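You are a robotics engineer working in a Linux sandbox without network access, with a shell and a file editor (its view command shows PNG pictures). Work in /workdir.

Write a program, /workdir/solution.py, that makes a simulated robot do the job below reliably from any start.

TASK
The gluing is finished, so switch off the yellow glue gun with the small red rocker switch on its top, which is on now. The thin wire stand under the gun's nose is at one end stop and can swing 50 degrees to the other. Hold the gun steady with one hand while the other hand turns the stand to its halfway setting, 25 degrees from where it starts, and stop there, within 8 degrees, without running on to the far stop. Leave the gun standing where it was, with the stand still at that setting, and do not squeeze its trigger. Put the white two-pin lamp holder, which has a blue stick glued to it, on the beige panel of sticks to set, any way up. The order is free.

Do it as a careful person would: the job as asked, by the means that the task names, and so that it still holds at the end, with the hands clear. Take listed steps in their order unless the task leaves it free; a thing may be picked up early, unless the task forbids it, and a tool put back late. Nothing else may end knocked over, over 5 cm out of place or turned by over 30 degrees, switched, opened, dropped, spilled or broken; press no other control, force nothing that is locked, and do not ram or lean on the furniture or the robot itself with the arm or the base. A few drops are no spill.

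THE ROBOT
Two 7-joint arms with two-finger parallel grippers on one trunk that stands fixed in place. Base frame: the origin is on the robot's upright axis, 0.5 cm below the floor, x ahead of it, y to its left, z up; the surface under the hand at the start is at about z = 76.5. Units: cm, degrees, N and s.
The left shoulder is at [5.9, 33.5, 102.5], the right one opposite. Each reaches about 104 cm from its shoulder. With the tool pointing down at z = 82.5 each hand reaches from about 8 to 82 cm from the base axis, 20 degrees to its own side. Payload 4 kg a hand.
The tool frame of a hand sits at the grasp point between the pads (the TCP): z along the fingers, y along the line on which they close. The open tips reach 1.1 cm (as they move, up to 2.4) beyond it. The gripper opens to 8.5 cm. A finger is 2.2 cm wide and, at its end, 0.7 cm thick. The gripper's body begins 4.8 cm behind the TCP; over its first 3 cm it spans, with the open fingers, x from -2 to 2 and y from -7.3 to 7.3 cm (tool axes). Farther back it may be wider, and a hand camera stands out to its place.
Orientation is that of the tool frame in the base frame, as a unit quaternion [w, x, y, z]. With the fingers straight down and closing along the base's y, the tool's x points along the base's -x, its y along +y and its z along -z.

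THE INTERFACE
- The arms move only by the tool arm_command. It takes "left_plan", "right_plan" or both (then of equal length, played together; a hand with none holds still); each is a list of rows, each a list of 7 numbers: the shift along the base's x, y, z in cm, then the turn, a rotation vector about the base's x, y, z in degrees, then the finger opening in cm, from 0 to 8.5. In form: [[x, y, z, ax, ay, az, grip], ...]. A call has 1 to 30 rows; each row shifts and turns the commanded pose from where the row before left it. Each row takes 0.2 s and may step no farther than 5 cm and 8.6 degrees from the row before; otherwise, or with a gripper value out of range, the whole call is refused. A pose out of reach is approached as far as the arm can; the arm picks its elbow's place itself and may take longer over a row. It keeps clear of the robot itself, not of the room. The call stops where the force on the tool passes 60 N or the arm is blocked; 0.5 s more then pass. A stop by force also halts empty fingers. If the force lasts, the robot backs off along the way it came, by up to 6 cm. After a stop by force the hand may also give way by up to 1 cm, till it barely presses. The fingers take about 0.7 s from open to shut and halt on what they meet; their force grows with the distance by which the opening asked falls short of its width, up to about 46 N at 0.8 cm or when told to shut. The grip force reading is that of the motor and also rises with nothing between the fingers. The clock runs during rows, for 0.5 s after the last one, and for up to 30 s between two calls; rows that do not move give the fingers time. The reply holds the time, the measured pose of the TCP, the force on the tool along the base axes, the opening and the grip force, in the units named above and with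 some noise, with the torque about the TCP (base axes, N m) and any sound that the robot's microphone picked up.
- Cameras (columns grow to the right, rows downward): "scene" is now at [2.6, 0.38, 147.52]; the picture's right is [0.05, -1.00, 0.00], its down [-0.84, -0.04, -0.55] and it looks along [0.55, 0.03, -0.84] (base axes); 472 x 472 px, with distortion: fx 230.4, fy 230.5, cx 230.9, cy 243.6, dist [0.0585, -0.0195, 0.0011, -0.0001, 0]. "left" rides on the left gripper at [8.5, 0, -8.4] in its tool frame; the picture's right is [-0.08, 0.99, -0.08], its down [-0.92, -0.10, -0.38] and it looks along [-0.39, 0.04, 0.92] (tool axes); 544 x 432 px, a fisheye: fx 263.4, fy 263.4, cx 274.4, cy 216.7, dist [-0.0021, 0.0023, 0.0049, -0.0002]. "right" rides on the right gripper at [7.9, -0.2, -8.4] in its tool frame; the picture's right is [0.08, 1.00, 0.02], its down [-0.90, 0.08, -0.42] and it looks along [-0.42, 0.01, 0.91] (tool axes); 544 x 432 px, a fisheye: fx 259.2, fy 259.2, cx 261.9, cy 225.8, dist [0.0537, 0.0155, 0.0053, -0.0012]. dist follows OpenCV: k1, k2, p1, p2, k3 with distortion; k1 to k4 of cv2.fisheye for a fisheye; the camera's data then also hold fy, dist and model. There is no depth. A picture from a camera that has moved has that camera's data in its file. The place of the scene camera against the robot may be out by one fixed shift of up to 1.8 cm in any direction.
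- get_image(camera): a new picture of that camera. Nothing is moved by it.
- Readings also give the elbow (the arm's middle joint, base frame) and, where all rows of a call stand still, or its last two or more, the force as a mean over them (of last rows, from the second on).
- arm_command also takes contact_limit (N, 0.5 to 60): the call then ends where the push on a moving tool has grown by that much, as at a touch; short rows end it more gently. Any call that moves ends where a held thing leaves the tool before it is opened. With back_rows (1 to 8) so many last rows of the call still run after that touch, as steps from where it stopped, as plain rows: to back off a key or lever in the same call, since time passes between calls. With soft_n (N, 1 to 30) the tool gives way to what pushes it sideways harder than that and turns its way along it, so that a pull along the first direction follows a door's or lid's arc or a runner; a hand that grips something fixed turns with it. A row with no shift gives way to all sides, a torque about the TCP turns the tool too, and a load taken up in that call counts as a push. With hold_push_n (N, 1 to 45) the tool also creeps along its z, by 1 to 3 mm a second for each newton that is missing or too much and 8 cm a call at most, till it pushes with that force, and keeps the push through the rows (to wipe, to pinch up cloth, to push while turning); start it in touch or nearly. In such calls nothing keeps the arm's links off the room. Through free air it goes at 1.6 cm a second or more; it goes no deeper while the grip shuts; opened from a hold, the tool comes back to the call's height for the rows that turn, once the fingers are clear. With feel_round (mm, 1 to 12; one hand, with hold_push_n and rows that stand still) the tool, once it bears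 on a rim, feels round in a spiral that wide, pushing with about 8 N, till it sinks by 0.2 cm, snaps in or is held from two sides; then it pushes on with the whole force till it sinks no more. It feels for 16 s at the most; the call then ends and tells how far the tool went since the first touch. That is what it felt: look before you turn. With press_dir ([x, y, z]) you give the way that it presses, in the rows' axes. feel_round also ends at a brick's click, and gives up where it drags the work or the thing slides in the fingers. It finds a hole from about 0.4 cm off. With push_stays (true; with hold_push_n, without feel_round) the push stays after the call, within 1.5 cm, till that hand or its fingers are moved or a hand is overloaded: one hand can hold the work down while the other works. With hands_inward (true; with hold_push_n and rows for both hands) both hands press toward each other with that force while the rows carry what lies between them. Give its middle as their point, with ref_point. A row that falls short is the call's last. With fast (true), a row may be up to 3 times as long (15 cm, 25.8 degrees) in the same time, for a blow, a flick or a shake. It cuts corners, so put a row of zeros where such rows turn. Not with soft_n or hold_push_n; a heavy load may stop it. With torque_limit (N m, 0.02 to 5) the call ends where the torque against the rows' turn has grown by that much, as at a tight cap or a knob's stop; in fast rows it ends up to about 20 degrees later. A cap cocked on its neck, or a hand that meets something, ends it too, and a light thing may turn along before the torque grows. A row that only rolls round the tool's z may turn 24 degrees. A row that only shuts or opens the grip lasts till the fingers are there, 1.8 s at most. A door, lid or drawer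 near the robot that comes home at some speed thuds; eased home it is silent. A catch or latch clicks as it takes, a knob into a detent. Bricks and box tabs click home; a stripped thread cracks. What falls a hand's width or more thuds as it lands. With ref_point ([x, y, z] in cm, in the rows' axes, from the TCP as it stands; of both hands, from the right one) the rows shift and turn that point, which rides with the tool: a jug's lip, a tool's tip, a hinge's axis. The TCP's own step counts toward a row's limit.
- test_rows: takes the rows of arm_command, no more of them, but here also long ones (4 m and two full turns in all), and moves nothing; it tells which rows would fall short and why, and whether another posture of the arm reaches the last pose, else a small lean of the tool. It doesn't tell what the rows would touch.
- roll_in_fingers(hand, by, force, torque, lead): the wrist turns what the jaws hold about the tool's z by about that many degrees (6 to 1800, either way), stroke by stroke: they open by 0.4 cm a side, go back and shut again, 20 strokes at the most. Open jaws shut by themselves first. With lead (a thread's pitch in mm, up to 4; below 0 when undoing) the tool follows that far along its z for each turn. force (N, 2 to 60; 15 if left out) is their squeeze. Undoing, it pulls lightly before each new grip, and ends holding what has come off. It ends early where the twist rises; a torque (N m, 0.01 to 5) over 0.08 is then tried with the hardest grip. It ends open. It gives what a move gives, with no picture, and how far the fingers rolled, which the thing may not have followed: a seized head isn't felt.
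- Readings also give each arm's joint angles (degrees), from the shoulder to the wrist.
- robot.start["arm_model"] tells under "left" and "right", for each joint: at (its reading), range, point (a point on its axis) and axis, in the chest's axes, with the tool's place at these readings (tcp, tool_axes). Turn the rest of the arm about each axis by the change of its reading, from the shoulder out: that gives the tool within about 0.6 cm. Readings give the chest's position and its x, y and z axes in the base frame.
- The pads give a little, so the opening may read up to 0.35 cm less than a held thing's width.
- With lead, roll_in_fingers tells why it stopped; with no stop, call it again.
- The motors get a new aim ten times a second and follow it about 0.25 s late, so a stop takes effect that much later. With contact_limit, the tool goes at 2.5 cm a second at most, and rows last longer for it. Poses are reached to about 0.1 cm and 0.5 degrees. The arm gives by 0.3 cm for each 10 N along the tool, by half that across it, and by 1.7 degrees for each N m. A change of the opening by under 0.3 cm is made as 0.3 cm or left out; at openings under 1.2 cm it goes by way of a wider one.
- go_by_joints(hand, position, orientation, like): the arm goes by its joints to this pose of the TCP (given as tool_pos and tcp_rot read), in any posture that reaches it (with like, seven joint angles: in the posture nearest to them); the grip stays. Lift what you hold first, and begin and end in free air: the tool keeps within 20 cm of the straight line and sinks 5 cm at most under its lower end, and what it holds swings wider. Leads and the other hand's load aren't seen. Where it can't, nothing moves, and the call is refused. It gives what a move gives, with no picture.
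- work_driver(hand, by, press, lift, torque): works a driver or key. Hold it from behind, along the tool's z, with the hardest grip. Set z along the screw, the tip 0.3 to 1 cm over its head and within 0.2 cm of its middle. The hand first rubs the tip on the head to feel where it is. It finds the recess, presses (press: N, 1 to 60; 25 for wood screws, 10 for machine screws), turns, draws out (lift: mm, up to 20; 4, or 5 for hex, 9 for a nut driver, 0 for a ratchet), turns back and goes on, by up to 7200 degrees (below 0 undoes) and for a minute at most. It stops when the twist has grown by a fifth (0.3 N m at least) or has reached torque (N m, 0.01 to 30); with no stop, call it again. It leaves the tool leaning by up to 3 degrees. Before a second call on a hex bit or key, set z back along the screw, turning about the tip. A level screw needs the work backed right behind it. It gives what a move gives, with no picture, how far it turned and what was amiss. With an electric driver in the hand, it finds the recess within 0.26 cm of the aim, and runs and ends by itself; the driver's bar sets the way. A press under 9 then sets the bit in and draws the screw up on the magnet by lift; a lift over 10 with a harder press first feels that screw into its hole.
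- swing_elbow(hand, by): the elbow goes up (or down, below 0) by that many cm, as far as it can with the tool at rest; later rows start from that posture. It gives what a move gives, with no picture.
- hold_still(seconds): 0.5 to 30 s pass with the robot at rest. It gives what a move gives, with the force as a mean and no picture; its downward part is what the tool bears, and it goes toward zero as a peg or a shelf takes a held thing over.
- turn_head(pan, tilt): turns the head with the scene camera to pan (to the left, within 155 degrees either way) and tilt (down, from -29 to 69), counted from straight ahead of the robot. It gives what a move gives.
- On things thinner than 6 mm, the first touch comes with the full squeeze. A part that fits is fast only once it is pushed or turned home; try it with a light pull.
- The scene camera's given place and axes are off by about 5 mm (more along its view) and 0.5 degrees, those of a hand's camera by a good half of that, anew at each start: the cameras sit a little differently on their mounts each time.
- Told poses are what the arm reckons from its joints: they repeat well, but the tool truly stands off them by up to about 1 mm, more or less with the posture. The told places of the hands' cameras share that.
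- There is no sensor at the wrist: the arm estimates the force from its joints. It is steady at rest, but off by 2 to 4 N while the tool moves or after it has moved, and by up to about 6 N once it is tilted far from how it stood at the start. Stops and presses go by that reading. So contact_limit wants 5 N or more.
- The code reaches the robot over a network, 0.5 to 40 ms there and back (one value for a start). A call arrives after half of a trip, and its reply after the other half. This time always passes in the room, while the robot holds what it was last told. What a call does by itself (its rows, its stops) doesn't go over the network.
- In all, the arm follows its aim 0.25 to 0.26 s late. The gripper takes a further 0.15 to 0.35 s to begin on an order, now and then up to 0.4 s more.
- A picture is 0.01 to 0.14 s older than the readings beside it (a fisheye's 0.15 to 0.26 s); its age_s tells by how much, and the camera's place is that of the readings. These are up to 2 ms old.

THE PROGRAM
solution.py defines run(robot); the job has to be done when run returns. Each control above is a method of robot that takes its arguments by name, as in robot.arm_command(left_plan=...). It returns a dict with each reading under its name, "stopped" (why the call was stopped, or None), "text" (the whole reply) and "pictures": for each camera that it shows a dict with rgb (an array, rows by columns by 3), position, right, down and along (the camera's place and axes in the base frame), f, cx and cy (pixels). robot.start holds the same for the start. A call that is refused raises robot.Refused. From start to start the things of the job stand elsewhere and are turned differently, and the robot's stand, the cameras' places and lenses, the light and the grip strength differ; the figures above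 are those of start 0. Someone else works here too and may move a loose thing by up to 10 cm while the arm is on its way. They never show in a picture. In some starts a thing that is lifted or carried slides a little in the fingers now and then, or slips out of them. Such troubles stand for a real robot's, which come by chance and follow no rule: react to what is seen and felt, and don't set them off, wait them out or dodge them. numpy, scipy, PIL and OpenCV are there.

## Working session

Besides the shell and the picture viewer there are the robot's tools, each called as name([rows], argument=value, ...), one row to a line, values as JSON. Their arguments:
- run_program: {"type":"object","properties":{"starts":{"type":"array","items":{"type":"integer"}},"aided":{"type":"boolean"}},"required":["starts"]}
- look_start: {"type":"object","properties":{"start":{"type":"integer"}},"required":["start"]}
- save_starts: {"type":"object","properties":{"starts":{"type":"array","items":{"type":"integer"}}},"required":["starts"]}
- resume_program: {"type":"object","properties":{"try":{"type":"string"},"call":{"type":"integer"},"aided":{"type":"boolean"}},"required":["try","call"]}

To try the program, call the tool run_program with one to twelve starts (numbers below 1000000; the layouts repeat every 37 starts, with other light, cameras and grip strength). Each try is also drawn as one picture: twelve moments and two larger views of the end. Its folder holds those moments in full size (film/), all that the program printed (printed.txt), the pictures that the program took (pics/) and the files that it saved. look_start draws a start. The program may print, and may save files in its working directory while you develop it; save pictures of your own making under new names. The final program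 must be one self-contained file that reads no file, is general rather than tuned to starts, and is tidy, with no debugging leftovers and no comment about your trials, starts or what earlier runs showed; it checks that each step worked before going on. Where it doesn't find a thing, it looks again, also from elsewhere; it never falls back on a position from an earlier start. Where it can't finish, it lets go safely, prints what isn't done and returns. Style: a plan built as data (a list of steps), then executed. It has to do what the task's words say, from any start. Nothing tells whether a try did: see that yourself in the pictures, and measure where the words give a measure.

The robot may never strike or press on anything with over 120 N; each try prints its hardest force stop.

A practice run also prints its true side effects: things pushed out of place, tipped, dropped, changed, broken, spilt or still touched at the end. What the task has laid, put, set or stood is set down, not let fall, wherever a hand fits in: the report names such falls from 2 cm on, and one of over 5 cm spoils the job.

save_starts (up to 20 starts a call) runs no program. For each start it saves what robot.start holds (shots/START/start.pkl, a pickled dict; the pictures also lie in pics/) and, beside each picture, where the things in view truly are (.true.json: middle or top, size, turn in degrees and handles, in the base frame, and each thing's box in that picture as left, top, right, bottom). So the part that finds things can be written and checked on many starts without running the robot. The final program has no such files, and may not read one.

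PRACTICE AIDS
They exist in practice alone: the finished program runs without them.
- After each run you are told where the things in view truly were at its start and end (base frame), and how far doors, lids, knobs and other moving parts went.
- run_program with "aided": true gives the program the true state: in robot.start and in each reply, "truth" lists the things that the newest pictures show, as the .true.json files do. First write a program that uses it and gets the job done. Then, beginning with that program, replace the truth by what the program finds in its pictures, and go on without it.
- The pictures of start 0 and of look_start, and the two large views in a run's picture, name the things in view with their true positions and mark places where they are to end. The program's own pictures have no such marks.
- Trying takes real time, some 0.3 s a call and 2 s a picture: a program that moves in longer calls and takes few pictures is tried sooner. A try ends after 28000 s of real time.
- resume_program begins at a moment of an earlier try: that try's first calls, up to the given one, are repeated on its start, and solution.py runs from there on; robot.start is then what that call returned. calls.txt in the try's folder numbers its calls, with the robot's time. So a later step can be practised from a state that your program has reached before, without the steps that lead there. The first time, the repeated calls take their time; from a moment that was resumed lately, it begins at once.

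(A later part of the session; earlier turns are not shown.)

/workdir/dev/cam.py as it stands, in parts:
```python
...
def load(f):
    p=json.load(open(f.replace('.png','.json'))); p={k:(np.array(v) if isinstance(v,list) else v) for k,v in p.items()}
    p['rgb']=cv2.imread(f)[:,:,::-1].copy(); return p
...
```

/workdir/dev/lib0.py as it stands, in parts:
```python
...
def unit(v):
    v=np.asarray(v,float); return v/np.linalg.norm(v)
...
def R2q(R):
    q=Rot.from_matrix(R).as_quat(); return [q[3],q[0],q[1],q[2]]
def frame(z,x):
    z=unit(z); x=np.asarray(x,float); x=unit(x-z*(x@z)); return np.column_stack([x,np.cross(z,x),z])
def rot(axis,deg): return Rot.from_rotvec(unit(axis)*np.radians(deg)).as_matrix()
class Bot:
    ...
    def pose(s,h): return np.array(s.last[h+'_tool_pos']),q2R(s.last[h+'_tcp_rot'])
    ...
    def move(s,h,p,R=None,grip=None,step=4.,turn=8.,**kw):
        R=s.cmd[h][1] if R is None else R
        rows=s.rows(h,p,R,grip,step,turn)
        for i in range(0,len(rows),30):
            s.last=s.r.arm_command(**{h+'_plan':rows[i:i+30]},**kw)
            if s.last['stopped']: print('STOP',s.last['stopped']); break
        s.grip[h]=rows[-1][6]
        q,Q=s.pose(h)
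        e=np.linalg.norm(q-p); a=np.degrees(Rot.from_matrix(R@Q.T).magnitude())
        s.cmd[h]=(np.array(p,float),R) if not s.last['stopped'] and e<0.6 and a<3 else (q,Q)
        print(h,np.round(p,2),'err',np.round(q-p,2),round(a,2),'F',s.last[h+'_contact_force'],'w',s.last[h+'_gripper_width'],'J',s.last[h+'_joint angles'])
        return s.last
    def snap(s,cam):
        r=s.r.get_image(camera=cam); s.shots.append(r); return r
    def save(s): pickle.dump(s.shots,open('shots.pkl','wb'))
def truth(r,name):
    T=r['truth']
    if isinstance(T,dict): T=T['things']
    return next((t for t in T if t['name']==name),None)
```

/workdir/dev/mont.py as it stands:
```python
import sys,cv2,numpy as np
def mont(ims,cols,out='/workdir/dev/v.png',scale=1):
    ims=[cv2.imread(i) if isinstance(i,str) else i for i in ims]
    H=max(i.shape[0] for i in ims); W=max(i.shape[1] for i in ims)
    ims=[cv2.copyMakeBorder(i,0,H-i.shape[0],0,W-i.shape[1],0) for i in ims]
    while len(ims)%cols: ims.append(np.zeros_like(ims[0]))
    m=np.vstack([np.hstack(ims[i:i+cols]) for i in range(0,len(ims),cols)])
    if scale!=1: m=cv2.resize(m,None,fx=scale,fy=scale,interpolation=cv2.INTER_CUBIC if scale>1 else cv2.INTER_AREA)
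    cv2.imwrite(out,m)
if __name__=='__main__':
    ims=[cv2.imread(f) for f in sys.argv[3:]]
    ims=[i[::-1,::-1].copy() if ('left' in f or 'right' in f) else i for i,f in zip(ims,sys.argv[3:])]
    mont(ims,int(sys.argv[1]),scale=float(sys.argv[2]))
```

run_program(starts=[2], aided=true)

```text
start 2: the program ran to its end; ended at 121 s after 90 calls; force stops 0; side effects: none; picture: runs/006_start2/film.png
truly, at the start (base frame, cm): glue gun middle [86.0, -8.1, 80.4], turned 87.0 degrees; wire stand middle [86.4, -1.5, 77.8], turned to 0.0 degrees (shut 0.0, open 50.0); lamp holder middle [78.2, 15.4, 79.3], turned 164.0 degrees; stick panel middle [48.2, -12.9, 76.8], turned 157.0 degrees; lid middle [46.4, -34.6, 97.6], turned 12.0 degrees; stick lamp shade middle [44.0, 27.7, 81.0], turned -26.0 degrees; water bottle middle [46.4, -34.6, 87.2], turned 12.0 degrees; popsicle stick middle [54.0, 1.4, 76.7], turned -146.0 degrees; popsicle stick middle [62.6, -13.0, 76.7], turned 62.0 degrees; popsicle stick middle [65.2, -3.5, 76.7], turned 146.0 degrees; hot glue stick middle [63.8, -28.1, 77.5], turned -86.0 degrees; hot glue stick middle [65.5, -28.1, 77.5], turned -84.0 degrees; refill tray middle [66.4, -28.0, 77.4], turned -85.0 degrees; hot glue stick middle [67.3, -28.1, 77.5], turned -86.0 degrees; popsicle stick middle [69.1, -18.0, 76.7], turned -14.0 degrees; hot glue stick middle [68.9, -27.6, 77.5], turned -84.0 degrees
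truly, at the end (base frame, cm): glue gun switch middle [86.7, -7.0, 88.7], turned to -10.0 degrees (shut -10.0, open 10.0); glue gun middle [86.6, -7.9, 80.3], turned 83.0 degrees; wire stand middle [87.2, -2.5, 77.7], turned to 24.3 degrees (shut 0.0, open 50.0); lamp holder middle [48.6, -12.1, 79.7], turned 164.0 degrees; stick panel middle [48.2, -12.9, 76.8], turned 157.0 degrees; square-ended popsicle stick middle [49.2, -10.5, 79.8], turned -2.0 degrees; lid middle [46.4, -34.6, 97.6], turned 12.0 degrees; popsicle stick middle [62.6, -13.0, 76.7], turned 62.0 degrees; popsicle stick middle [54.0, 1.4, 76.7], turned -146.0 degrees; water bottle middle [46.4, -34.6, 87.2], turned 12.0 degrees; popsicle stick middle [65.2, -3.5, 76.7], turned 146.0 degrees; hot glue stick middle [63.8, -28.1, 77.5], turned -86.0 degrees; popsicle stick middle [69.1, -18.0, 76.7], turned -14.0 degrees; hot glue stick middle [65.5, -28.1, 77.5], turned -84.0 degrees; refill tray middle [66.4, -28.0, 77.4], turned -85.0 degrees; hot glue stick middle [67.3, -28.1, 77.5], turned -86.0 degrees
truly, parts that move: wire stand turns from 0 (shut) to 50 (open) degrees: 0 at the start, 0 to 24.3 on the way, 24.3 at the end; beige peg jaw turns from 0 (shut) to 19 (open) degrees: -0 at the start, -0 to -0 on the way, -0 at the end; brown peg jaw turns from 0 (shut) to 19 (open) degrees: -0 at the start, -0 to -0 on the way, -0 at the end; glue gun switch turns from -10 (shut) to 10 (open) degrees: 10 at the start, -10 to 10 on the way, -10 at the end; glue gun trigger turns from 0 (shut) to 20 (open) degrees: -0 at the start, -0 to -0 on the way, -0 at the end; second table socket switch turns from -10 (shut) to 10 (open) degrees: -10 at the start, -10 to -10 on the way, -10 at the end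; first table socket switch turns from -10 (shut) to 10 (open) degrees: -10 at the start, -10 to -10 on the way, -10 at the end; third table socket switch turns from -10 (shut) to 10 (open) degrees: -10 at the start, -10 to -10 on the way, -10 at the end
99, 0.11, 0.0] 24.2  ;    witch [86.7, -7.0, 88.7] [0.99, -0.11, 0.0] -10.0  ;
right [ 58 -36 112] err [ 0.21  0.21 -0.11] 0.12 F [0.0, 0.5, 1.5] w 6.56 J [-11.5, 17.2, -1.0, 75.9, -13.3, 71.9, -75.5]
    e gun [86.6, -7.9, 80.3]   83.0 31;    stand [87.3, -1.6, 80.4] [-0.99, 0.11, 0.0] 24.3  ;    witch [86.7, -7.0, 88.7] [0.99, -0.11, 0.0] -10.0  ;
left [77.9  14.63 89.99] err [-0.05 -0.01 -0.03] 0.2 F [0.6, -1.3, -0.9] w 6.48 J [26.2, 66.2, 52.3, 30.6, 133.4, -83.4, -90.3]
    older [78.2, 15.4, 79.3]   164.0 180;    stick [78.8, 17.0, 79.4]   -2.0 0;
left [77.9  14.63 79.99] err [-0.04 -0.08 -0.03] 0.23 F [-0.8, 0.5, -0.9] w 6.48 J [29.0, 71.5, 51.4, 40.4, 130.6, -71.8, -85.9]
    older [78.2, 15.4, 79.3]   164.0 180;    stick [78.8, 17.0, 79.4]   -2.0 0;
left [77.9  14.63 79.99] err [-0.04  0.03  0.  ] 0.2 F [-0.1, 1.3, -1.6] w 4.0 J [29.0, 71.4, 51.4, 40.6, 130.6, -71.7, -85.8]
left [77.9  14.63 79.99] err [-0.05  0.03  0.01] 0.2 F [-0.1, 1.4, -1.4] w 3.32 J [29.0, 71.4, 51.4, 40.6, 130.6, -71.8, -85.8]
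    older [78.2, 15.4, 79.3]   164.0 180;    stick [78.7, 17.0, 79.4]   -2.0 0;
left [77.9  14.63 82.99] err [-0.03 -0.03 -0.02] 0.17 F [0.6, -0.5, -2.0] w 3.32 J [28.6, 69.7, 52.2, 38.5, 131.2, -75.0, -86.8]
    older [78.2, 15.4, 82.3]   164.0 180;    stick [78.8, 17.0, 82.4]   -2.0 0;
left [ 48.2  -12.9   82.99] err [ 0.08  0.04 -0.08] 0.28 F [1.0, 1.4, -0.8] w 3.32 J [77.3, 59.4, 57.2, 73.9, 133.8, -62.4, -108.5]
    older [48.6, -12.1, 82.3]   164.0 180;    stick [49.2, -10.5, 82.3]   -2.0 0;
    older [48.6, -12.1, 82.3]   164.0 180;    stick [49.2, -10.5, 82.3]   -2.0 0;
    older [48.6, -12.1, 82.3]   164.0 180;    stick [49.2, -10.5, 82.3]   -2.0 0;
STOP stopped in row 10 (left hand): the force on the tool changed by as much as was asked; the commanded pose now lies on the row's line, as far along as the tool got
left [ 48.2  -12.9   79.99] err [0.08 0.05 0.39] 0.32 F [-1.1, -0.5, -0.4] w 3.32 J [76.9, 61.2, 56.0, 75.0, 132.1, -59.9, -107.5]
    older [48.6, -12.0, 79.7]   164.0 180;    stick [49.2, -10.5, 79.8]   -2.0 0;
left [ 48.28 -12.85  80.38] err [ 0.    0.   -0.01] 0.0 F [-0.9, -0.6, -0.8] w 6.04 J [76.9, 61.2, 56.0, 75.0, 132.1, -59.9, -107.5]
    older [48.6, -12.1, 79.7]   164.0 180;    stick [49.2, -10.5, 79.8]   -2.0 0;
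left [ 48.28 -12.85  92.38] err [-0.02 -0.02 -0.04] 0.0 F [-1.0, 0.8, -1.3] w 6.04 J [77.4, 53.4, 61.3, 67.2, 138.3, -73.4, -111.5]
    older [48.6, -12.1, 79.7]   164.0 180;    stick [49.2, -10.5, 79.8]   -2.0 0;
```

```bash
cd /workdir; sed -e 's/  */ /g' -e '/^left/s/ J .*//' runs/006_start2/printed.txt | sed -n '1,2p;12,22p;26,42p;52,78p' | cut -c1-150; python3 dev/mont.py 3 0.9 $(ls runs/006_start2/pics/*right.png | grep -v 000_ | sed -n '2p;4p')  $(ls runs/006_start2/pics/*left.png | grep -v 000_ | sed -n '9p;17p;18p;25p')
```

```text
left [ 44.07 13.29 114. ] err [-0.05 0.07 0.06] 0.16 F [-0.5, -0.3, -1.3] w 8.53
right [ 42.68 -17.15 114. ] err [-0.02 0.04 -0.02] 0.16 F [2.0, 0.4, -0.1] w 8.53 J [-18.7, 21.7, -64.7, 74.6, 19.7, 95.3, 137.5]
left [76.89 2.98 87.84] err [-0.01 0. -0.05] 0.39 F [-1.4, 1.9, 0.3] w 8.53
 e gun [86.0, -8.1, 80.4] 87.0 30; stand [86.4, -1.7, 80.6] [-1.0, 0.07, 0.02] 0.0 ; witch [86.2, -7.3, 88.8] [1.0, -0.07, -0.02] 10.0 ;
lean 13
right [ 81.93 -23.73 91.96] err [ 0.08 -0.01 0.03] 0.19 F [1.0, -0.1, 0.2] w 8.53 J [-9.9, 64.8, -9.1, 34.2, -31.2, 71.9, -84.5]
 e gun [86.0, -8.1, 80.4] 87.0 30; stand [86.4, -1.7, 80.6] [-1.0, 0.07, 0.02] 0.0 ; witch [86.2, -7.3, 88.8] [1.0, -0.07, -0.02] 10.0 ;
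right [ 83.89 -19.05 85.78] err [0.1 0.05 0.07] 0.19 F [1.4, -0.1, 2.6] w 6.52 J [-5.5, 71.3, -8.7, 30.8, -31.5, 67.1, -85.4]
 e gun [86.0, -8.1, 80.4] 87.0 30; stand [86.4, -1.7, 80.6] [-1.0, 0.07, 0.02] 0.0 ; witch [86.2, -7.3, 88.8] [1.0, -0.07, -0.02] 10.0 ;
right [ 85.37 -15.54 81.14] err [0.15 0.01 0.17] 0.14 F [0.7, 0.1, 2.1] w 6.52 J [-2.0, 78.2, -8.1, 23.3, -31.4, 66.3, -87.6]
 e gun [86.0, -8.1, 80.4] 87.0 30; stand [86.4, -1.7, 80.6] [-1.0, 0.07, 0.02] 0.0 ; witch [86.2, -7.3, 88.8] [1.0, -0.07, -0.02] 10.0 ;
right [ 85.37 -15.54 81.14] err [ 0.08 0.02 -0.03] 0.25 F [0.6, 0.9, 1.9] w 3.84 J [-2.0, 78.3, -8.0, 23.2, -31.4, 66.3, -87.6]
right [ 85.37 -15.54 81.14] err [ 0.05 0.01 -0.05] 0.4 F [0.4, 0.9, 2.2] w 3.0 J [-2.0, 78.5, -8.0, 23.0, -31.4, 66.6, -87.6]
left [85.82 -2.46 95.72] err [ 0.02 0.06 -0.06] 0.44 F [-2.0, 3.4, 0.3] w 0.0
 e gun [86.3, -8.1, 80.5] 83.0 30; stand [86.9, -1.8, 80.7] [-0.99, 0.09, -0.05] 0.1 ;
left [85.56 -4.79 91.65] err [ 0.02 -0.08 0.02] 0.39 F [-0.9, 0.5, -0.9] w 0.0
left [85.54 -5.02 91.26] err [ 0.08 -0.04 -0.05] 0.39 F [-1.8, 0.0, -0.9] w 0.0
['t: 42.2', "left joints allow a turn about the tool's z of: [220.0, -160.0]"] [0.5, 0.8, 2.1]
 e gun [86.3, -8.1, 80.5] 83.0 30; stand [86.9, -1.8, 80.7] [-0.99, 0.09, -0.05] 0.1 ;
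left [85.53 -5.09 91.13] err [ 0.08 0.06 -0. ] 0.39 F [-0.5, 0.2, -1.1] w 0.0
['t: 43.0', "left joints allow a turn about the tool's z of: [220.0, -160.0]"] [0.4, 0.9, 2.1]
 e gun [86.3, -8.1, 80.5] 83.0 30; stand [86.9, -1.8, 80.7] [-0.99, 0.09, -0.05] 0.1 ;
left [85.52 -5.17 91.01] err [0.07 0.08 0.1 ] 0.49 F [-1.1, 1.4, 0.6] w 0.0
['t: 43.8', "left joints allow a turn about the tool's z of: [220.0, -170.0]"] [0.3, 0.5, 1.9]
 e gun [86.3, -8.1, 80.5] 83.0 30; stand [86.9, -1.8, 80.7] [-0.99, 0.1, -0.05] 0.0 ;
left [85.51 -5.24 90.88] err [ 0.02 0.07 -0.02] 0.49 F [-1.2, 3.1, 0.8] w 0.0
['t: 44.5', "left joints allow a turn about the tool's z of: [220.0, -170.0]", 'heard: click'] [-0.2, -0.1, 1.9]
 e gun [86.3, -8.2, 80.5] 83.0 30; stand [86.9, -1.8, 80.8] [-0.99, 0.1, -0.06] 0.0 ;
left [85.5 -5.32 90.75] err [0.07 0.13 0.09] 0.49 F [-1.7, 3.5, 1.7] w 0.0
['t: 45.2', "left joints allow a turn about the tool's z of: [220.0, -170.0]"] [0.3, -1.0, 2.0]
 e gun [86.3, -8.1, 80.5] 82.0 30; stand [87.0, -1.7, 80.8] [-0.99, 0.1, -0.06] -0.0 ; witch [85.9, -7.4, 88.9] [0.99, -0.1, 0.06] -10.0 ;
left [82.82 1.53 79.7 ] err [-0.01 -0.03 -0.07] 0.11 F [-1.6, 0.5, -0.4] w 0.0
 e gun [86.4, -8.1, 80.5] 82.0 30; stand [87.0, -1.7, 80.8] [-0.99, 0.11, -0.06] 0.0 ; witch [85.9, -7.4, 88.9] [0.99, -0.11, 0.06] -10.0 ;
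 e gun [86.4, -8.1, 80.5] 82.0 30; stand [87.0, -1.7, 80.8] [-0.99, 0.11, -0.06] -0.0 ; witch [85.9, -7.4, 88.9] [0.99, -0.11, 0.06] -10.0 ;
left [82.76 0.63 79.7 ] err [-0.09 0.01 -0.01] 0.25 F [-0.4, 2.1, 0.4] w 0.0
[1.3, 1.1, 1.9]
 e gun [86.4, -8.1, 80.5] 82.0 30; stand [87.0, -1.7, 80.8] [-0.99, 0.11, -0.07] 0.0 ; witch [85.9, -7.4, 88.9] [0.99, -0.11, 0.07] -10.0 ;
left [82.74 0.33 79.7 ] err [-0.08 -0.01 0. ] 0.25 F [-0.7, 2.5, 1.1] w 0.0
[1.4, 0.6, 2.2]
 e gun [86.4, -8.1, 80.5] 82.0 30; stand [87.1, -1.8, 80.8] [-0.99, 0.11, -0.07] 0.0 ; witch [85.9, -7.4, 88.9] [0.99, -0.11, 0.07] -10.0 ;
left [8.272e+01 3.000e-02 7.970e+01] err [-0.03 0.07 0.07] 0.25 F [-1.2, 4.6, 0.4] w 0.0
[2.1, -0.8, 1.9]
 e gun [86.5, -8.2, 80.5] 81.0 30; stand [87.2, -1.8, 80.8] [-0.99, 0.11, -0.07] 1.0 ; witch [86.0, -7.5, 88.9] [0.99, -0.11, 0.07] -10.0 ;
left [82.7 -0.27 79.7 ] err [-0.04 0.14 0.05] 0.25 F [-1.1, 5.8, 1.7] w 0.0
[2.6, -1.1, 1.8]
 e gun [86.5, -8.2, 80.5] 81.0 30; stand [87.2, -1.8, 80.8] [-0.99, 0.12, -0.07] 2.1 ; witch [86.0, -7.5, 88.9] [0.99, -0.12, 0.07] -10.0 ;
left [82.68 -0.57 79.7 ] err [-0.01 0.31 0.09] 0.35 F [-1.3, 6.9, 1.5] w 0.0
[2.6, -1.5, 1.8]
 e gun [86.5, -8.2, 80.5] 81.0 30; stand [87.3, -1.9, 80.8] [-0.99, 0.12, -0.07] 3.6 ; witch [86.0, -7.5, 88.9] [0.99, -0.12, 0.07] -10.0 ;
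left [82.66 -0.87 79.7 ] err [-0.09 0.01 -0.02] 0.25 F [-1.8, 4.5, -0.6] w 0.0
[2.9, -1.1, 1.9]
 e gun [86.5, -8.1, 80.4] 80.0 30; stand [87.3, -1.8, 80.6] [-0.99, 0.12, -0.07] 21.9 ; witch [86.0, -7.3, 88.8] [0.99, -0.12, 0.07] -10.0 ;
left [82.82 1.53 79.7 ] err [-0.1 -0.03 0.03] 0.21 F [-0.1, 1.1, -0.2] w 0.0
 e gun [86.5, -8.1, 80.4] 81.0 30; stand [87.2, -1.7, 80.7] [-0.99, 0.12, -0.07] 22.8 ; witch [86.0, -7.3, 88.8] [0.99, -0.12, 0.07] -10.0 ;
left [75.68 3.81 88.78] err [-0.09 -0.02 -0. ] 0.21 F [-2.2, 1.7, -0.5] w 0.0
 e gun [86.5, -8.1, 80.4] 81.0 30; stand [87.2, -1.8, 80.6] [-0.99, 0.12, -0.07] 22.8 ; witch [86.0, -7.3, 88.8] [0.99, -0.12, 0.07] -10.0 ;
right [ 85.37 -15.54 81.14] err [ 0.08 0.04 -0.09] 0.3 F [1.4, -0.1, 2.0] w 6.56 J [-1.9, 78.3, -7.9, 23.3, -31.3, 66.3, -87.7]
```

View /workdir/dev/v.png

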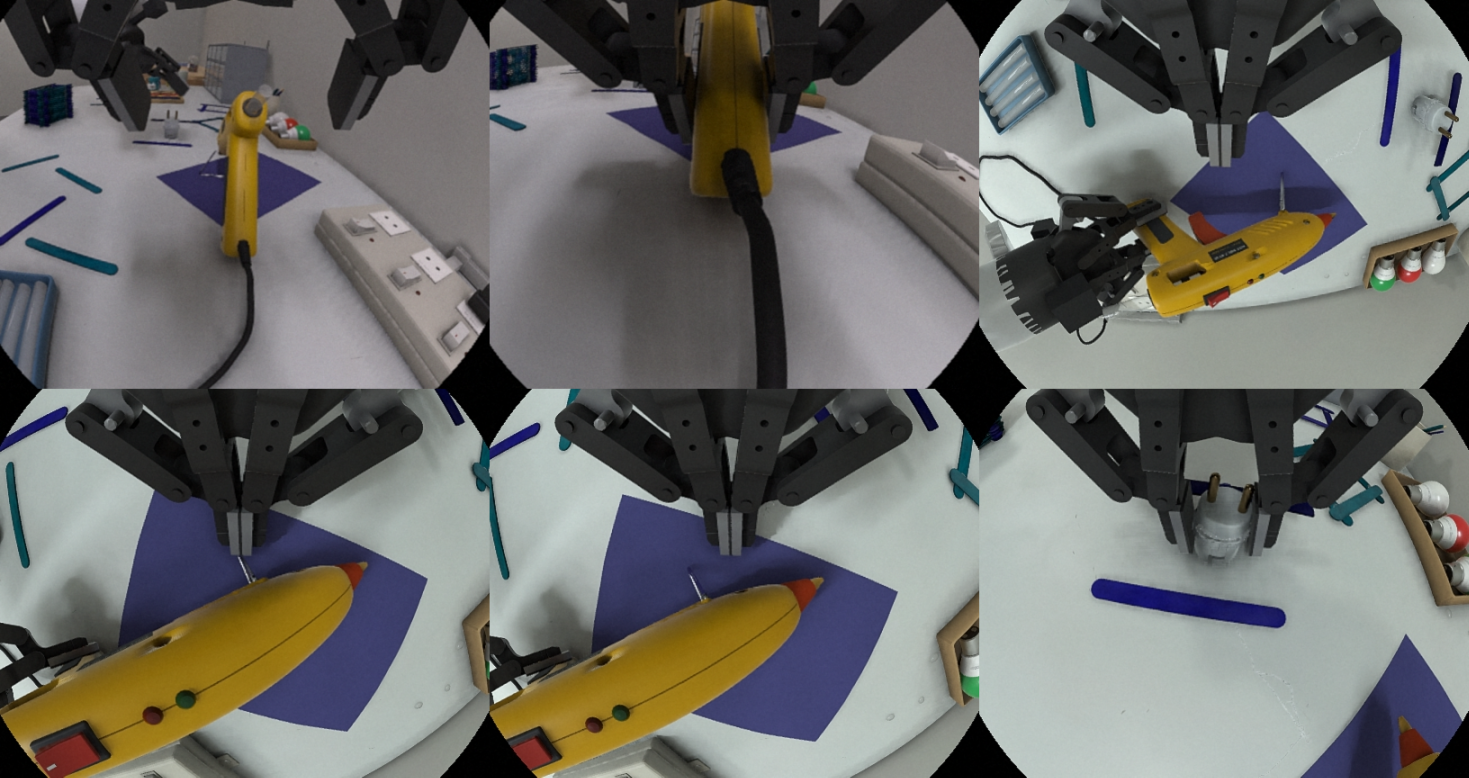

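```bash
cd /workdir
cat > dev/ex4.py <<'E'
def run(robot):
    b=Bot(robot)
    g=truth(robot.start,'glue gun'); c=np.array(g['centre']); yaw=g['yaw']-0.8
    G=rot([0,0,1],yaw+180)@rot([1,0,0],-1.4); O=c-G@[6.45,0,-0.2]; up=np.array([0,0,1.])
    W=lambda *p:O+G@np.array(p,float)
    b.shots.append(robot.start)
    def show(cam='left',names=()):
        r=b.snap(cam); r['pose']=b.pose(cam) if cam!='scene' else None; r['w']=b.last[cam+'_gripper_width'] if cam!='scene' else 0
        for n in names:
            t=truth(r,n)
            if t: print('   ',n[-5:],t.get('pivot',t['centre']),t.get('axis',''),t.get('now',''),t.get('yaw',''),t.get('tilt',''),end=';')
        if names: print(b.last['left_contact_force'],b.last['right_contact_force'],'click' in b.last['text'])
    def aim(az,tilt): return rot(up,az)@np.array([np.sin(np.radians(tilt)),0,-np.cos(np.radians(tilt))])
    def joints(h,p,R,like):
        b.last=robot.go_by_joints(hand=h,position=list(map(float,p)),orientation=list(map(float,R2q(R))),like=like); b.cmd[h]=b.pose(h)
    for h in('left','right'): b.move(h,[*b.cmd[h][0][:2],114])
    RR=frame(aim(30,20),[0,-1,0])
    joints('right',[58,-38,112],RR,[0,20,0,80,0,60,-90])
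    joints('left',[55,30,112],frame(aim(-20,25),[1,0,0]),[0,20,0,80,0,60,0])
    show('right'); show()
    b.move('right',[40,-20,110],RR); show('right')
    b.move('right',[70,-22,110],RR); show('right')
    b.move('right',[55,-45,112],RR); show('right')
    b.move('left',[32,14,112],frame(aim(-25,10),[1,0,0])); show()
    b.move('left',[45,-6,110],frame(aim(-30,20),[1,0,0])); show()
    b.move('left',[66,-4,108],frame(aim(-25,30),[1,0,0])); show()
    b.move('left',[70,20,108],frame(aim(-20,28),[1,0,0])); show()
    b.move('left',W(-3,-6,20),G@frame(aim(65,38),[0,0,1])); show()
    b.move('left',W(9,-8,20),G@frame(aim(75,42),[0,0,1])); show()
    b.move('left',W(4,-5,12),G@frame(aim(65,38),[0,0,1])); show()
    b.move('left',W(-3,-6,20),G@frame(aim(65,38),[0,0,1]))
    L=np.array(truth(robot.start,'lamp holder')['centre'])
    b.move('left',L+[0,0,22],frame(aim(0,18),[0,-1,0])); show()
    b.move('left',L+[0,0,12],frame(aim(0,14),[0,-1,0])); show()
    b.move('left',W(-3,-6,20),G@frame(aim(65,38),[0,0,1]))
    S=np.array([5.6,-33.4,102.5]); e=np.radians(52); grip=W(13.5,0,0.0)
    for lean in range(0,25):
        z=np.cos(np.radians(lean))*np.array([-np.cos(e),0,-np.sin(e)])+[0,np.sin(np.radians(lean)),0]
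        R=G@frame(z,[np.sin(e),0,-np.cos(e)]); p=grip-R[:,2]*0.7
        if np.linalg.norm(p-R[:,2]*30.95-S)<72.8: break
    b.move('right',p-R[:,2]*14,R); show('right')
    if FULL:
        N=('glue gun','wire stand'); print('lean',lean)
        b.move('right',p-R[:,2]*6,R,grip=6.5)
        b.move('right',p,R,grip=6.5,step=2); show('left',N)
        b.move('right',p,R,grip=3.8); b.move('right',p,R,grip=0); show('left',N); print(b.last['right_gripper_width'])
        pr,Rr=p,R
        Q=rot(G[:,1],2.0); butt=W(15,0,-4)
        b.move('right',butt+Q@(p-butt)+up*.1,Q@R,step=.1,turn=.5); show('left',N)
        R=G@frame(aim(60,38),[0,0,1])
        tip=lambda X,Y,Z:W(X,Y,Z)-R@[0,0,2.42]
        b.move('left',tip(-3,-8,4),R)
        b.move('left',tip(-2.2,-2.6,-2.8),R,step=2); show('left',N)
        for X in(-1.1,-.9,-.7,-.5,-.3,-.1,.1,.3):
            r=b.move('left',tip(X,-2.6,-2.8),R,step=.1); show('left',N)
        b.move('left',tip(-2.2,-2.6,-2.8),R,step=1); show('left',N)
        b.move('left',tip(-4,-10,6),R)
        Q=rot(G[:,1],-1.0)
        b.move('right',butt+Q@(pr-butt),Q@Rr,step=.1,turn=.5); show('left',N)
        b.move('right',*b.cmd['right'],grip=6.5); show('left',N)
        b.move('right',pr-Rr[:,2]*12,Rr); show('left',N)
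    b.save()
E
sed -i "s/^        print(h,np.round/        if e>.6 or a>3: print(h,np.round/" dev/lib0.py
(cat dev/lib0.py dev/ex4.py; echo FULL=True) > solution.py
```

```text
(no output)
```

run_program(starts=[2,5], aided=true)

```text
start 2: the program ran to its end; ended at 83 s after 70 calls; force stops 0; side effects: none; picture: runs/007_start2/film.png
truly, at the start (base frame, cm): glue gun middle [86.0, -8.1, 80.4], turned 87.0 degrees; wire stand middle [86.4, -1.5, 77.8], turned to 0.0 degrees (shut 0.0, open 50.0); lamp holder middle [78.2, 15.4, 79.3], turned 164.0 degrees; stick panel middle [48.2, -12.9, 76.8], turned 157.0 degrees; lid middle [46.4, -34.6, 97.6], turned 12.0 degrees; stick lamp shade middle [44.0, 27.7, 81.0], turned -26.0 degrees; water bottle middle [46.4, -34.6, 87.2], turned 12.0 degrees; popsicle stick middle [54.0, 1.4, 76.7], turned -146.0 degrees; popsicle stick middle [62.6, -13.0, 76.7], turned 62.0 degrees; popsicle stick middle [65.2, -3.5, 76.7], turned 146.0 degrees; hot glue stick middle [63.8, -28.1, 77.5], turned -86.0 degrees; hot glue stick middle [65.5, -28.1, 77.5], turned -84.0 degrees; refill tray middle [66.4, -28.0, 77.4], turned -85.0 degrees; hot glue stick middle [67.3, -28.1, 77.5], turned -86.0 degrees; popsicle stick middle [69.1, -18.0, 76.7], turned -14.0 degrees; hot glue stick middle [68.9, -27.6, 77.5], turned -84.0 degrees
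truly, at the end (base frame, cm): glue gun switch middle [86.4, -7.3, 88.9], turned to 10.0 degrees (shut -10.0, open 10.0); glue gun middle [86.3, -8.0, 80.4], turned 84.0 degrees; wire stand middle [87.0, -1.5, 77.8], turned to 1.7 degrees (shut 0.0, open 50.0); lamp holder middle [78.2, 15.4, 79.3], turned 164.0 degrees; stick panel middle [48.2, -12.9, 76.8], turned 157.0 degrees; hot glue stick middle [85.9, -11.6, 88.9], turned 84.0 degrees; popsicle stick middle [76.6, 11.0, 76.7], turned 175.0 degrees; square-ended popsicle stick middle [78.8, 17.0, 79.4], turned -2.0 degrees; glue gun trigger middle [86.3, -8.6, 81.9], turned to -0.0 degrees (shut 0.0, open 20.0); popsicle stick middle [65.2, -3.5, 76.7], turned 146.0 degrees; first table socket switch middle [97.6, -18.1, 80.3], turned to -10.0 degrees (shut -10.0, open 10.0); second table socket switch middle [98.3, -25.6, 80.3], turned to -10.0 degrees (shut -10.0, open 10.0); drip card middle [89.6, -1.7, 76.7], its own corners [[76.8, -1.8, 76.6], [85.4, -13.8, 76.7], [102.5, -1.6, 76.6], [93.9, 10.4, 76.6]], 100% lying open; hot glue stick middle [68.9, -27.6, 77.5], turned -84.0 degrees; popsicle stick middle [69.1, -18.0, 76.7], turned -14.0 degrees; hot glue stick middle [67.3, -28.1, 77.5], turned -86.0 degrees
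truly, parts that move: wire stand turns from 0 (shut) to 50 (open) degrees: 0 at the start, 0 to 1.7 on the way, 1.7 at the end; beige peg jaw turns from 0 (shut) to 19 (open) degrees: -0 at the start, -0 to -0 on the way, -0 at the end; brown peg jaw turns from 0 (shut) to 19 (open) degrees: -0 at the start, -0 to -0 on the way, -0 at the end; glue gun switch turns from -10 (shut) to 10 (open) degrees: 10 at the start, 10 to 10 on the way, 10 at the end; glue gun trigger turns from 0 (shut) to 20 (open) degrees: -0 at the start, -0 to -0 on the way, -0 at the end; first table socket switch turns from -10 (shut) to 10 (open) degrees: -10 at the start, -10 to -10 on the way, -10 at the end; second table socket switch turns from -10 (shut) to 10 (open) degrees: -10 at the start, -10 to -10 on the way, -10 at the end; third table socket switch turns from -10 (shut) to 10 (open) degrees: -10 at the start, -10 to -10 on the way, -10 at the end
lean 12
    e gun [86.0, -8.1, 80.4]   87.0 30;    stand [86.4, -1.7, 80.6] [-1.0, 0.07, 0.02] 0.0  ;[-1.2, 0.2, -0.7] [0.0, 0.6, 1.4] False
    e gun [86.3, -8.1, 80.5]   83.0 30;    stand [86.9, -1.7, 80.7] [-0.99, 0.1, -0.05] 0.0  ;[-1.3, 0.1, -0.6] [-0.6, 1.0, 1.2] False
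2.96
    e gun [86.4, -8.2, 80.8]   82.0 28;    stand [87.1, -1.9, 81.3] [-0.99, 0.11, -0.05] 0.0  ;[-1.5, -0.1, -0.9] [0.4, 0.9, 0.1] False
    e gun [86.4, -8.2, 80.8]   82.0 28;    stand [87.1, -1.9, 81.3] [-0.99, 0.11, -0.05] 0.0  ;[-2.4, 2.9, 0.1] [0.6, 1.0, 0.4] False
    e gun [86.4, -8.2, 80.8]   82.0 28;    stand [87.1, -1.9, 81.3] [-0.99, 0.11, -0.05] 0.0  ;[-1.7, 0.9, -1.4] [0.5, 1.0, 0.3] False
    e gun [86.4, -8.2, 80.8]   82.0 28;    stand [87.1, -1.9, 81.3] [-0.99, 0.11, -0.05] 0.0  ;[-2.2, 0.7, -0.3] [0.7, 1.0, 0.2] False
    e gun [86.4, -8.2, 80.8]   82.0 28;    stand [87.1, -1.9, 81.3] [-0.99, 0.11, -0.05] 0.0  ;[-2.3, 1.9, -1.3] [0.6, 0.9, 0.3] False
    e gun [86.4, -8.2, 80.8]   82.0 28;    stand [87.1, -1.9, 81.3] [-0.99, 0.11, -0.05] 0.0  ;[-1.2, 2.4, -1.2] [0.7, 0.9, 0.3] False
    e gun [86.4, -8.2, 80.8]   82.0 28;    stand [87.1, -1.9, 81.3] [-0.99, 0.11, -0.05] 0.0  ;[0.9, 1.2, 0.4] [0.7, 1.0, 0.3] False
    e gun [86.4, -8.2, 80.8]   82.0 28;    stand [87.1, -1.9, 81.3] [-0.99, 0.11, -0.05] 0.0  ;[0.0, 3.3, -0.9] [0.6, 1.0, 0.3] False
    e gun [86.4, -8.2, 80.8]   82.0 28;    stand [87.1, -1.9, 81.3] [-0.99, 0.11, -0.05] 0.0  ;[-0.9, 1.5, -0.4] [0.7, 0.9, 0.2] False
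    e gun [86.4, -8.2, 80.8]   82.0 28;    stand [87.1, -1.9, 81.3] [-0.99, 0.11, -0.05] 0.0  ;[-1.4, 0.9, -0.2] [0.7, 1.0, 0.2] False
    e gun [86.4, -8.2, 80.8]   82.0 28;    stand [87.1, -1.9, 81.3] [-0.99, 0.11, -0.05] 0.0  ;[-1.6, 1.5, -0.5] [0.7, 1.0, 0.2] False
    e gun [86.4, -8.0, 80.5]   82.0 30;    stand [87.0, -1.7, 80.8] [-0.99, 0.11, -0.06] 1.7  ;[-0.9, 2.0, -0.8] [1.6, 0.2, 2.5] False
    e gun [86.3, -8.0, 80.4]   84.0 30;    stand [87.0, -1.7, 80.6] [-1.0, 0.1, 0.0] 1.7  ;[-0.7, 2.0, -0.8] [1.7, 1.1, 1.5] False
    e gun [86.3, -8.0, 80.4]   84.0 30;    stand [87.0, -1.7, 80.6] [-1.0, 0.1, 0.0] 1.7  ;[-1.0, 1.7, -0.8] [1.3, 1.5, 2.3] False

start 5: the program ran to its end; ended at 83 s after 70 calls; force stops 0; side effects: none; picture: runs/007_start5/film.png
truly, at the start (base frame, cm): glue gun switch middle [80.9, -9.8, 89.0], turned to 10.0 degrees (shut -10.0, open 10.0); glue gun middle [80.6, -10.5, 80.6], turned 78.0 degrees; wire stand middle [81.9, -4.0, 78.0], turned to 0.0 degrees (shut 0.0, open 50.0); lamp holder middle [76.0, 13.6, 79.5], turned 139.0 degrees; stick panel middle [38.2, 1.6, 76.9], turned -106.0 degrees; popsicle stick middle [55.7, -8.6, 76.8], turned 71.0 degrees; hot glue stick middle [55.7, -27.0, 77.7], turned -94.0 degrees; popsicle stick middle [59.1, -15.9, 76.8], turned 8.0 degrees; hot glue stick middle [57.4, -27.3, 77.7], turned -92.0 degrees; stick lamp shade middle [46.6, 25.8, 81.1], turned -118.0 degrees; refill tray middle [58.3, -27.3, 77.5], turned -93.0 degrees; hot glue stick middle [59.1, -27.6, 77.7], turned -94.0 degrees; hot glue stick middle [60.8, -27.3, 77.7], turned -92.0 degrees; wooden peg middle [47.6, -39.1, 77.3], turned -141.0 degrees; popsicle stick middle [58.2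, 0.2, 76.8], turned -122.0 degrees; beige peg jaw middle [48.4, -39.7, 77.3], turned to -0.0 degrees (shut 0.0, open 19.0)
truly, at the end (base frame, cm): glue gun switch middle [80.8, -9.6, 89.0], turned to 10.0 degrees (shut -10.0, open 10.0); glue gun middle [80.6, -10.4, 80.5], turned 78.0 degrees; wire stand middle [82.0, -4.0, 77.9], turned to -0.0 degrees (shut 0.0, open 50.0); lamp holder middle [76.0, 13.6, 79.5], turned 139.0 degrees; stick panel middle [38.2, 1.6, 76.9], turned -106.0 degrees; hot glue stick middle [79.9, -13.9, 89.0], turned 78.0 degrees; popsicle stick middle [65.2, 5.0, 76.8], turned -118.0 degrees; popsicle stick middle [73.2, 10.5, 76.8], turned 158.0 degrees; square-ended popsicle stick middle [77.1, 14.7, 79.5], turned -28.0 degrees; second table socket switch middle [90.2, -29.6, 80.5], turned to -10.0 degrees (shut -10.0, open 10.0); first table socket switch middle [90.6, -22.1, 80.5], turned to -10.0 degrees (shut -10.0, open 10.0); glue gun trigger middle [80.5, -11.0, 82.0], turned to -0.0 degrees (shut 0.0, open 20.0); popsicle stick middle [58.2, 0.2, 76.8], turned -122.0 degrees; drip card middle [85.0, -4.7, 76.8], its own corners [[72.3, -2.9, 76.8], [79.0, -16.1, 76.8], [97.7, -6.5, 76.8], [90.9, 6.7, 76.8]], 100% lying open; third table socket switch middle [89.8, -37.1, 80.5], turned to -10.0 degrees (shut -10.0, open 10.0); hot glue stick middle [60.8, -27.3, 77.7], turned -92.0 degrees
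truly, parts that move: glue gun switch turns from -10 (shut) to 10 (open) degrees: 10 at the start, 10 to 10 on the way, 10 at the end; wire stand turns from 0 (shut) to 50 (open) degrees: 0 at the start, 0 to 0 on the way, -0 at the end; beige peg jaw turns from 0 (shut) to 19 (open) degrees: -0 at the start, -0 to -0 on the way, -0 at the end; brown peg jaw turns from 0 (shut) to 19 (open) degrees: -0 at the start, -0 to -0 on the way, -0 at the end; glue gun trigger turns from 0 (shut) to 20 (open) degrees: -0 at the start, -0 to -0 on the way, -0 at the end; first table socket switch turns from -10 (shut) to 10 (open) degrees: -10 at the start, -10 to -10 on the way, -10 at the end; second table socket switch turns from -10 (shut) to 10 (open) degrees: -10 at the start, -10 to -10 on the way, -10 at the end; third table socket switch turns from -10 (shut) to 10 (open) degrees: -10 at the start, -10 to -10 on the way, -10 at the end
lean 0
    e gun [80.6, -10.5, 80.6]   78.0 30;    stand [82.0, -4.2, 80.8] [-0.98, 0.22, 0.03] 0.0  ;[0.5, -2.2, 1.8] [0.8, 1.6, 2.8] False
    e gun [80.6, -10.5, 80.5]   79.0 30;    stand [82.0, -4.2, 80.8] [-0.98, 0.21, 0.02] 0.0  ;[0.5, -2.0, 1.7] [1.0, 1.3, 2.8] False
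2.93
    e gun [80.6, -10.6, 80.8]   79.0 28;    stand [81.9, -4.4, 81.2] [-0.98, 0.21, 0.02] 0.0  ;[0.5, -2.0, 2.0] [0.6, 1.5, 1.5] False
    e gun [80.6, -10.6, 80.8]   79.0 28;    stand [81.9, -4.4, 81.2] [-0.98, 0.21, 0.02] 0.0  ;[-0.6, -0.6, 1.4] [0.5, 1.8, -0.2] False
    e gun [80.6, -10.6, 80.8]   79.0 28;    stand [81.9, -4.4, 81.2] [-0.98, 0.21, 0.03] 0.0  ;[-0.6, -0.7, 1.0] [0.5, 1.8, -0.1] False
    e gun [80.6, -10.6, 80.8]   79.0 29;    stand [81.9, -4.4, 81.2] [-0.98, 0.21, 0.03] 0.0  ;[0.1, 0.0, 1.5] [0.5, 1.8, -0.1] False
    e gun [80.6, -10.6, 80.8]   79.0 29;    stand [81.9, -4.4, 81.2] [-0.98, 0.21, 0.03] 0.0  ;[-0.1, 0.3, 1.8] [0.4, 1.8, -0.1] False
    e gun [80.6, -10.6, 80.8]   79.0 29;    stand [81.9, -4.4, 81.2] [-0.98, 0.21, 0.03] 0.0  ;[0.0, 0.4, 0.1] [0.4, 1.7, -0.1] False
    e gun [80.6, -10.6, 80.8]   79.0 29;    stand [81.9, -4.4, 81.2] [-0.98, 0.21, 0.03] 0.0  ;[-0.6, -0.3, 0.0] [0.5, 1.8, -0.1] False
    e gun [80.6, -10.6, 80.8]   79.0 29;    stand [81.9, -4.4, 81.2] [-0.98, 0.21, 0.03] 0.0  ;[-0.6, -1.2, 0.7] [0.5, 1.8, -0.1] False
    e gun [80.6, -10.6, 80.8]   79.0 29;    stand [81.9, -4.4, 81.2] [-0.98, 0.21, 0.03] 0.0  ;[-0.8, -0.2, 1.4] [0.5, 1.8, -0.1] False
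    e gun [80.6, -10.6, 80.8]   79.0 29;    stand [81.9, -4.4, 81.2] [-0.98, 0.21, 0.03] 0.0  ;[0.2, -2.0, 1.2] [0.4, 1.8, -0.1] False
    e gun [80.6, -10.6, 80.8]   79.0 29;    stand [81.9, -4.3, 81.2] [-0.98, 0.21, 0.03] 0.0  ;[0.1, 0.2, 2.0] [0.6, 1.8, -0.1] False
    e gun [80.7, -10.4, 80.6]   79.0 30;    stand [82.1, -4.2, 80.8] [-0.98, 0.21, 0.02] -0.0  ;[-0.1, -1.0, 0.4] [0.4, 1.6, 3.1] False
    e gun [80.6, -10.4, 80.5]   78.0 30;    stand [82.0, -4.2, 80.7] [-0.98, 0.21, 0.0] -0.0  ;[0.0, -1.2, 0.5] [0.9, 1.3, 1.6] False
    e gun [80.6, -10.4, 80.5]   78.0 30;    stand [82.0, -4.2, 80.7] [-0.98, 0.21, 0.0] -0.0  ;[-0.6, -1.2, 1.0] [2.2, 1.7, 0.7] False
```

```bash
cd /workdir/dev; python3 - <<'E'
from cam import *
from mont import mont
ims=[]
for run in ('007_start2','007_start5'):
    S=pickle.load(open(f'../runs/{run}/shots.pkl','rb'))
    for i in (19,22,24,27):
        im=S[i]['pictures']['left']['rgb'][::-1,::-1,::-1][100:260,190:350]
        ims.append(cv2.convertScaleAbs(cv2.resize(im,(400,400),interpolation=cv2.INTER_CUBIC),alpha=1.5))
        p,R=S[i]['pose']; st=truth(S[i],'wire stand'); g=truth(S[i],'glue gun')
        Y=-unit(st['axis']); X=unit(np.cross(Y,[0,0,1])); G=np.column_stack([X,Y,np.cross(X,Y)])@rot([0,1,0],30-g['tilt'])
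        print([np.round(G.T@(p+R@c-st['pivot']),2).tolist() for c in ([1.1,.635,2.42],[-1.1,.635,2.42],[1.1,-.635,2.42])])
mont(ims,4)
E
```

```text
[[-1.2, -3.14, -2.68], [-1.95, -4.78, -3.95], [-2.32, -2.56, -2.76]]
[[0.33, -3.04, -2.59], [-0.43, -4.68, -3.85], [-0.8, -2.46, -2.66]]
[[0.75, -3.01, -2.58], [-0.01, -4.65, -3.85], [-0.38, -2.43, -2.66]]
[[1.34, -3.02, -2.61], [0.59, -4.66, -3.88], [0.21, -2.44, -2.69]]
[[-1.4, -2.02, -2.52], [-2.23, -3.52, -3.9], [-2.5, -1.38, -2.56]]
[[0.08, -1.98, -2.49], [-0.78, -3.47, -3.87], [-1.02, -1.34, -2.51]]
[[0.53, -2.02, -2.45], [-0.32, -3.51, -3.82], [-0.56, -1.38, -2.46]]
[[1.08, -2.0, -2.51], [0.23, -3.49, -3.88], [-0.01, -1.36, -2.52]]
```

View /workdir/dev/v.png

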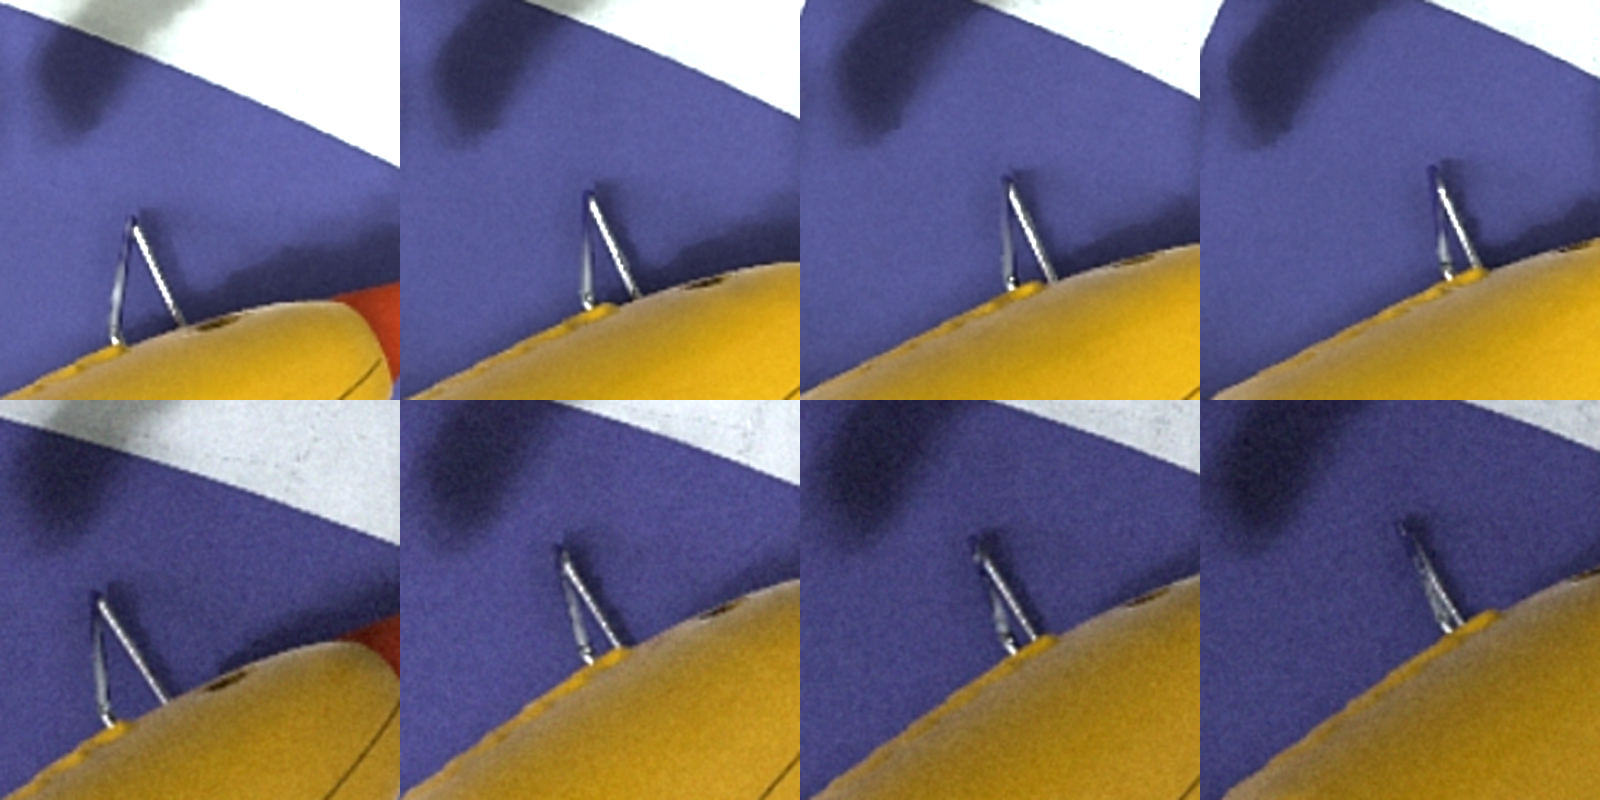

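```bash
cd /workdir; sed -n 38,48p runs/007_start2/calls.txt | tr '\n' ';'; cat > dev/ex5.py <<'E'
def run(robot):
    robot.start=robot.hold_still(seconds=.5)
    b=Bot(robot); up=np.array([0,0,1.])
    def aim(az,tilt): return rot(up,az)@np.array([np.sin(np.radians(tilt)),0,-np.cos(np.radians(tilt))])
    def show(X=''):
        r=b.snap('left'); r['pose']=b.pose('left'); st=truth(r,'wire stand')
        print(X,st['now'],st['pivot'],st['axis'],b.last['left_contact_force'],b.last['right_contact_force'],'click' in b.last['text']); return r
    r=show(); st=truth(r,'wire stand'); g=truth(r,'glue gun')
    Y=-unit(st['axis']); X=unit(np.cross(Y,[0,0,1])); G=np.column_stack([X,Y,np.cross(X,Y)])@rot([0,1,0],30-g['tilt'])
    R=G@frame(aim(60,38),[0,0,1])
    tip=lambda *p:st['pivot']+G@np.array(p,float)-R@[1.1,.635,2.42]
    b.move('left',tip(-2,-7,4),R,grip=0)
    b.move('left',tip(-1.2,-2.0,-2.55),R,step=2); show()
    for X in(-.4,-.2,0,.2,.4,.6,.8,1.0,1.2,1.4):
        b.move('left',tip(X,-2.0,-2.55),R,step=.1); show(X)
    b.move('left',tip(-1.2,-2.0,-2.55),R,step=1); show()
    b.move('left',tip(-2,-7,4),R); show()
    b.save()
E
cat dev/lib0.py dev/ex5.py > solution.py
```

```text
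38 57.1 s arm_command;39 58.6 s arm_command;40 58.6 s get_image;41 60.7 s arm_command;42 60.7 s get_image;43 62.0 s arm_command;44 63.7 s arm_command;45 63.7 s get_image;46 66.4 s arm_command;47 66.5 s get_image;48 67.6 s arm_command;
```

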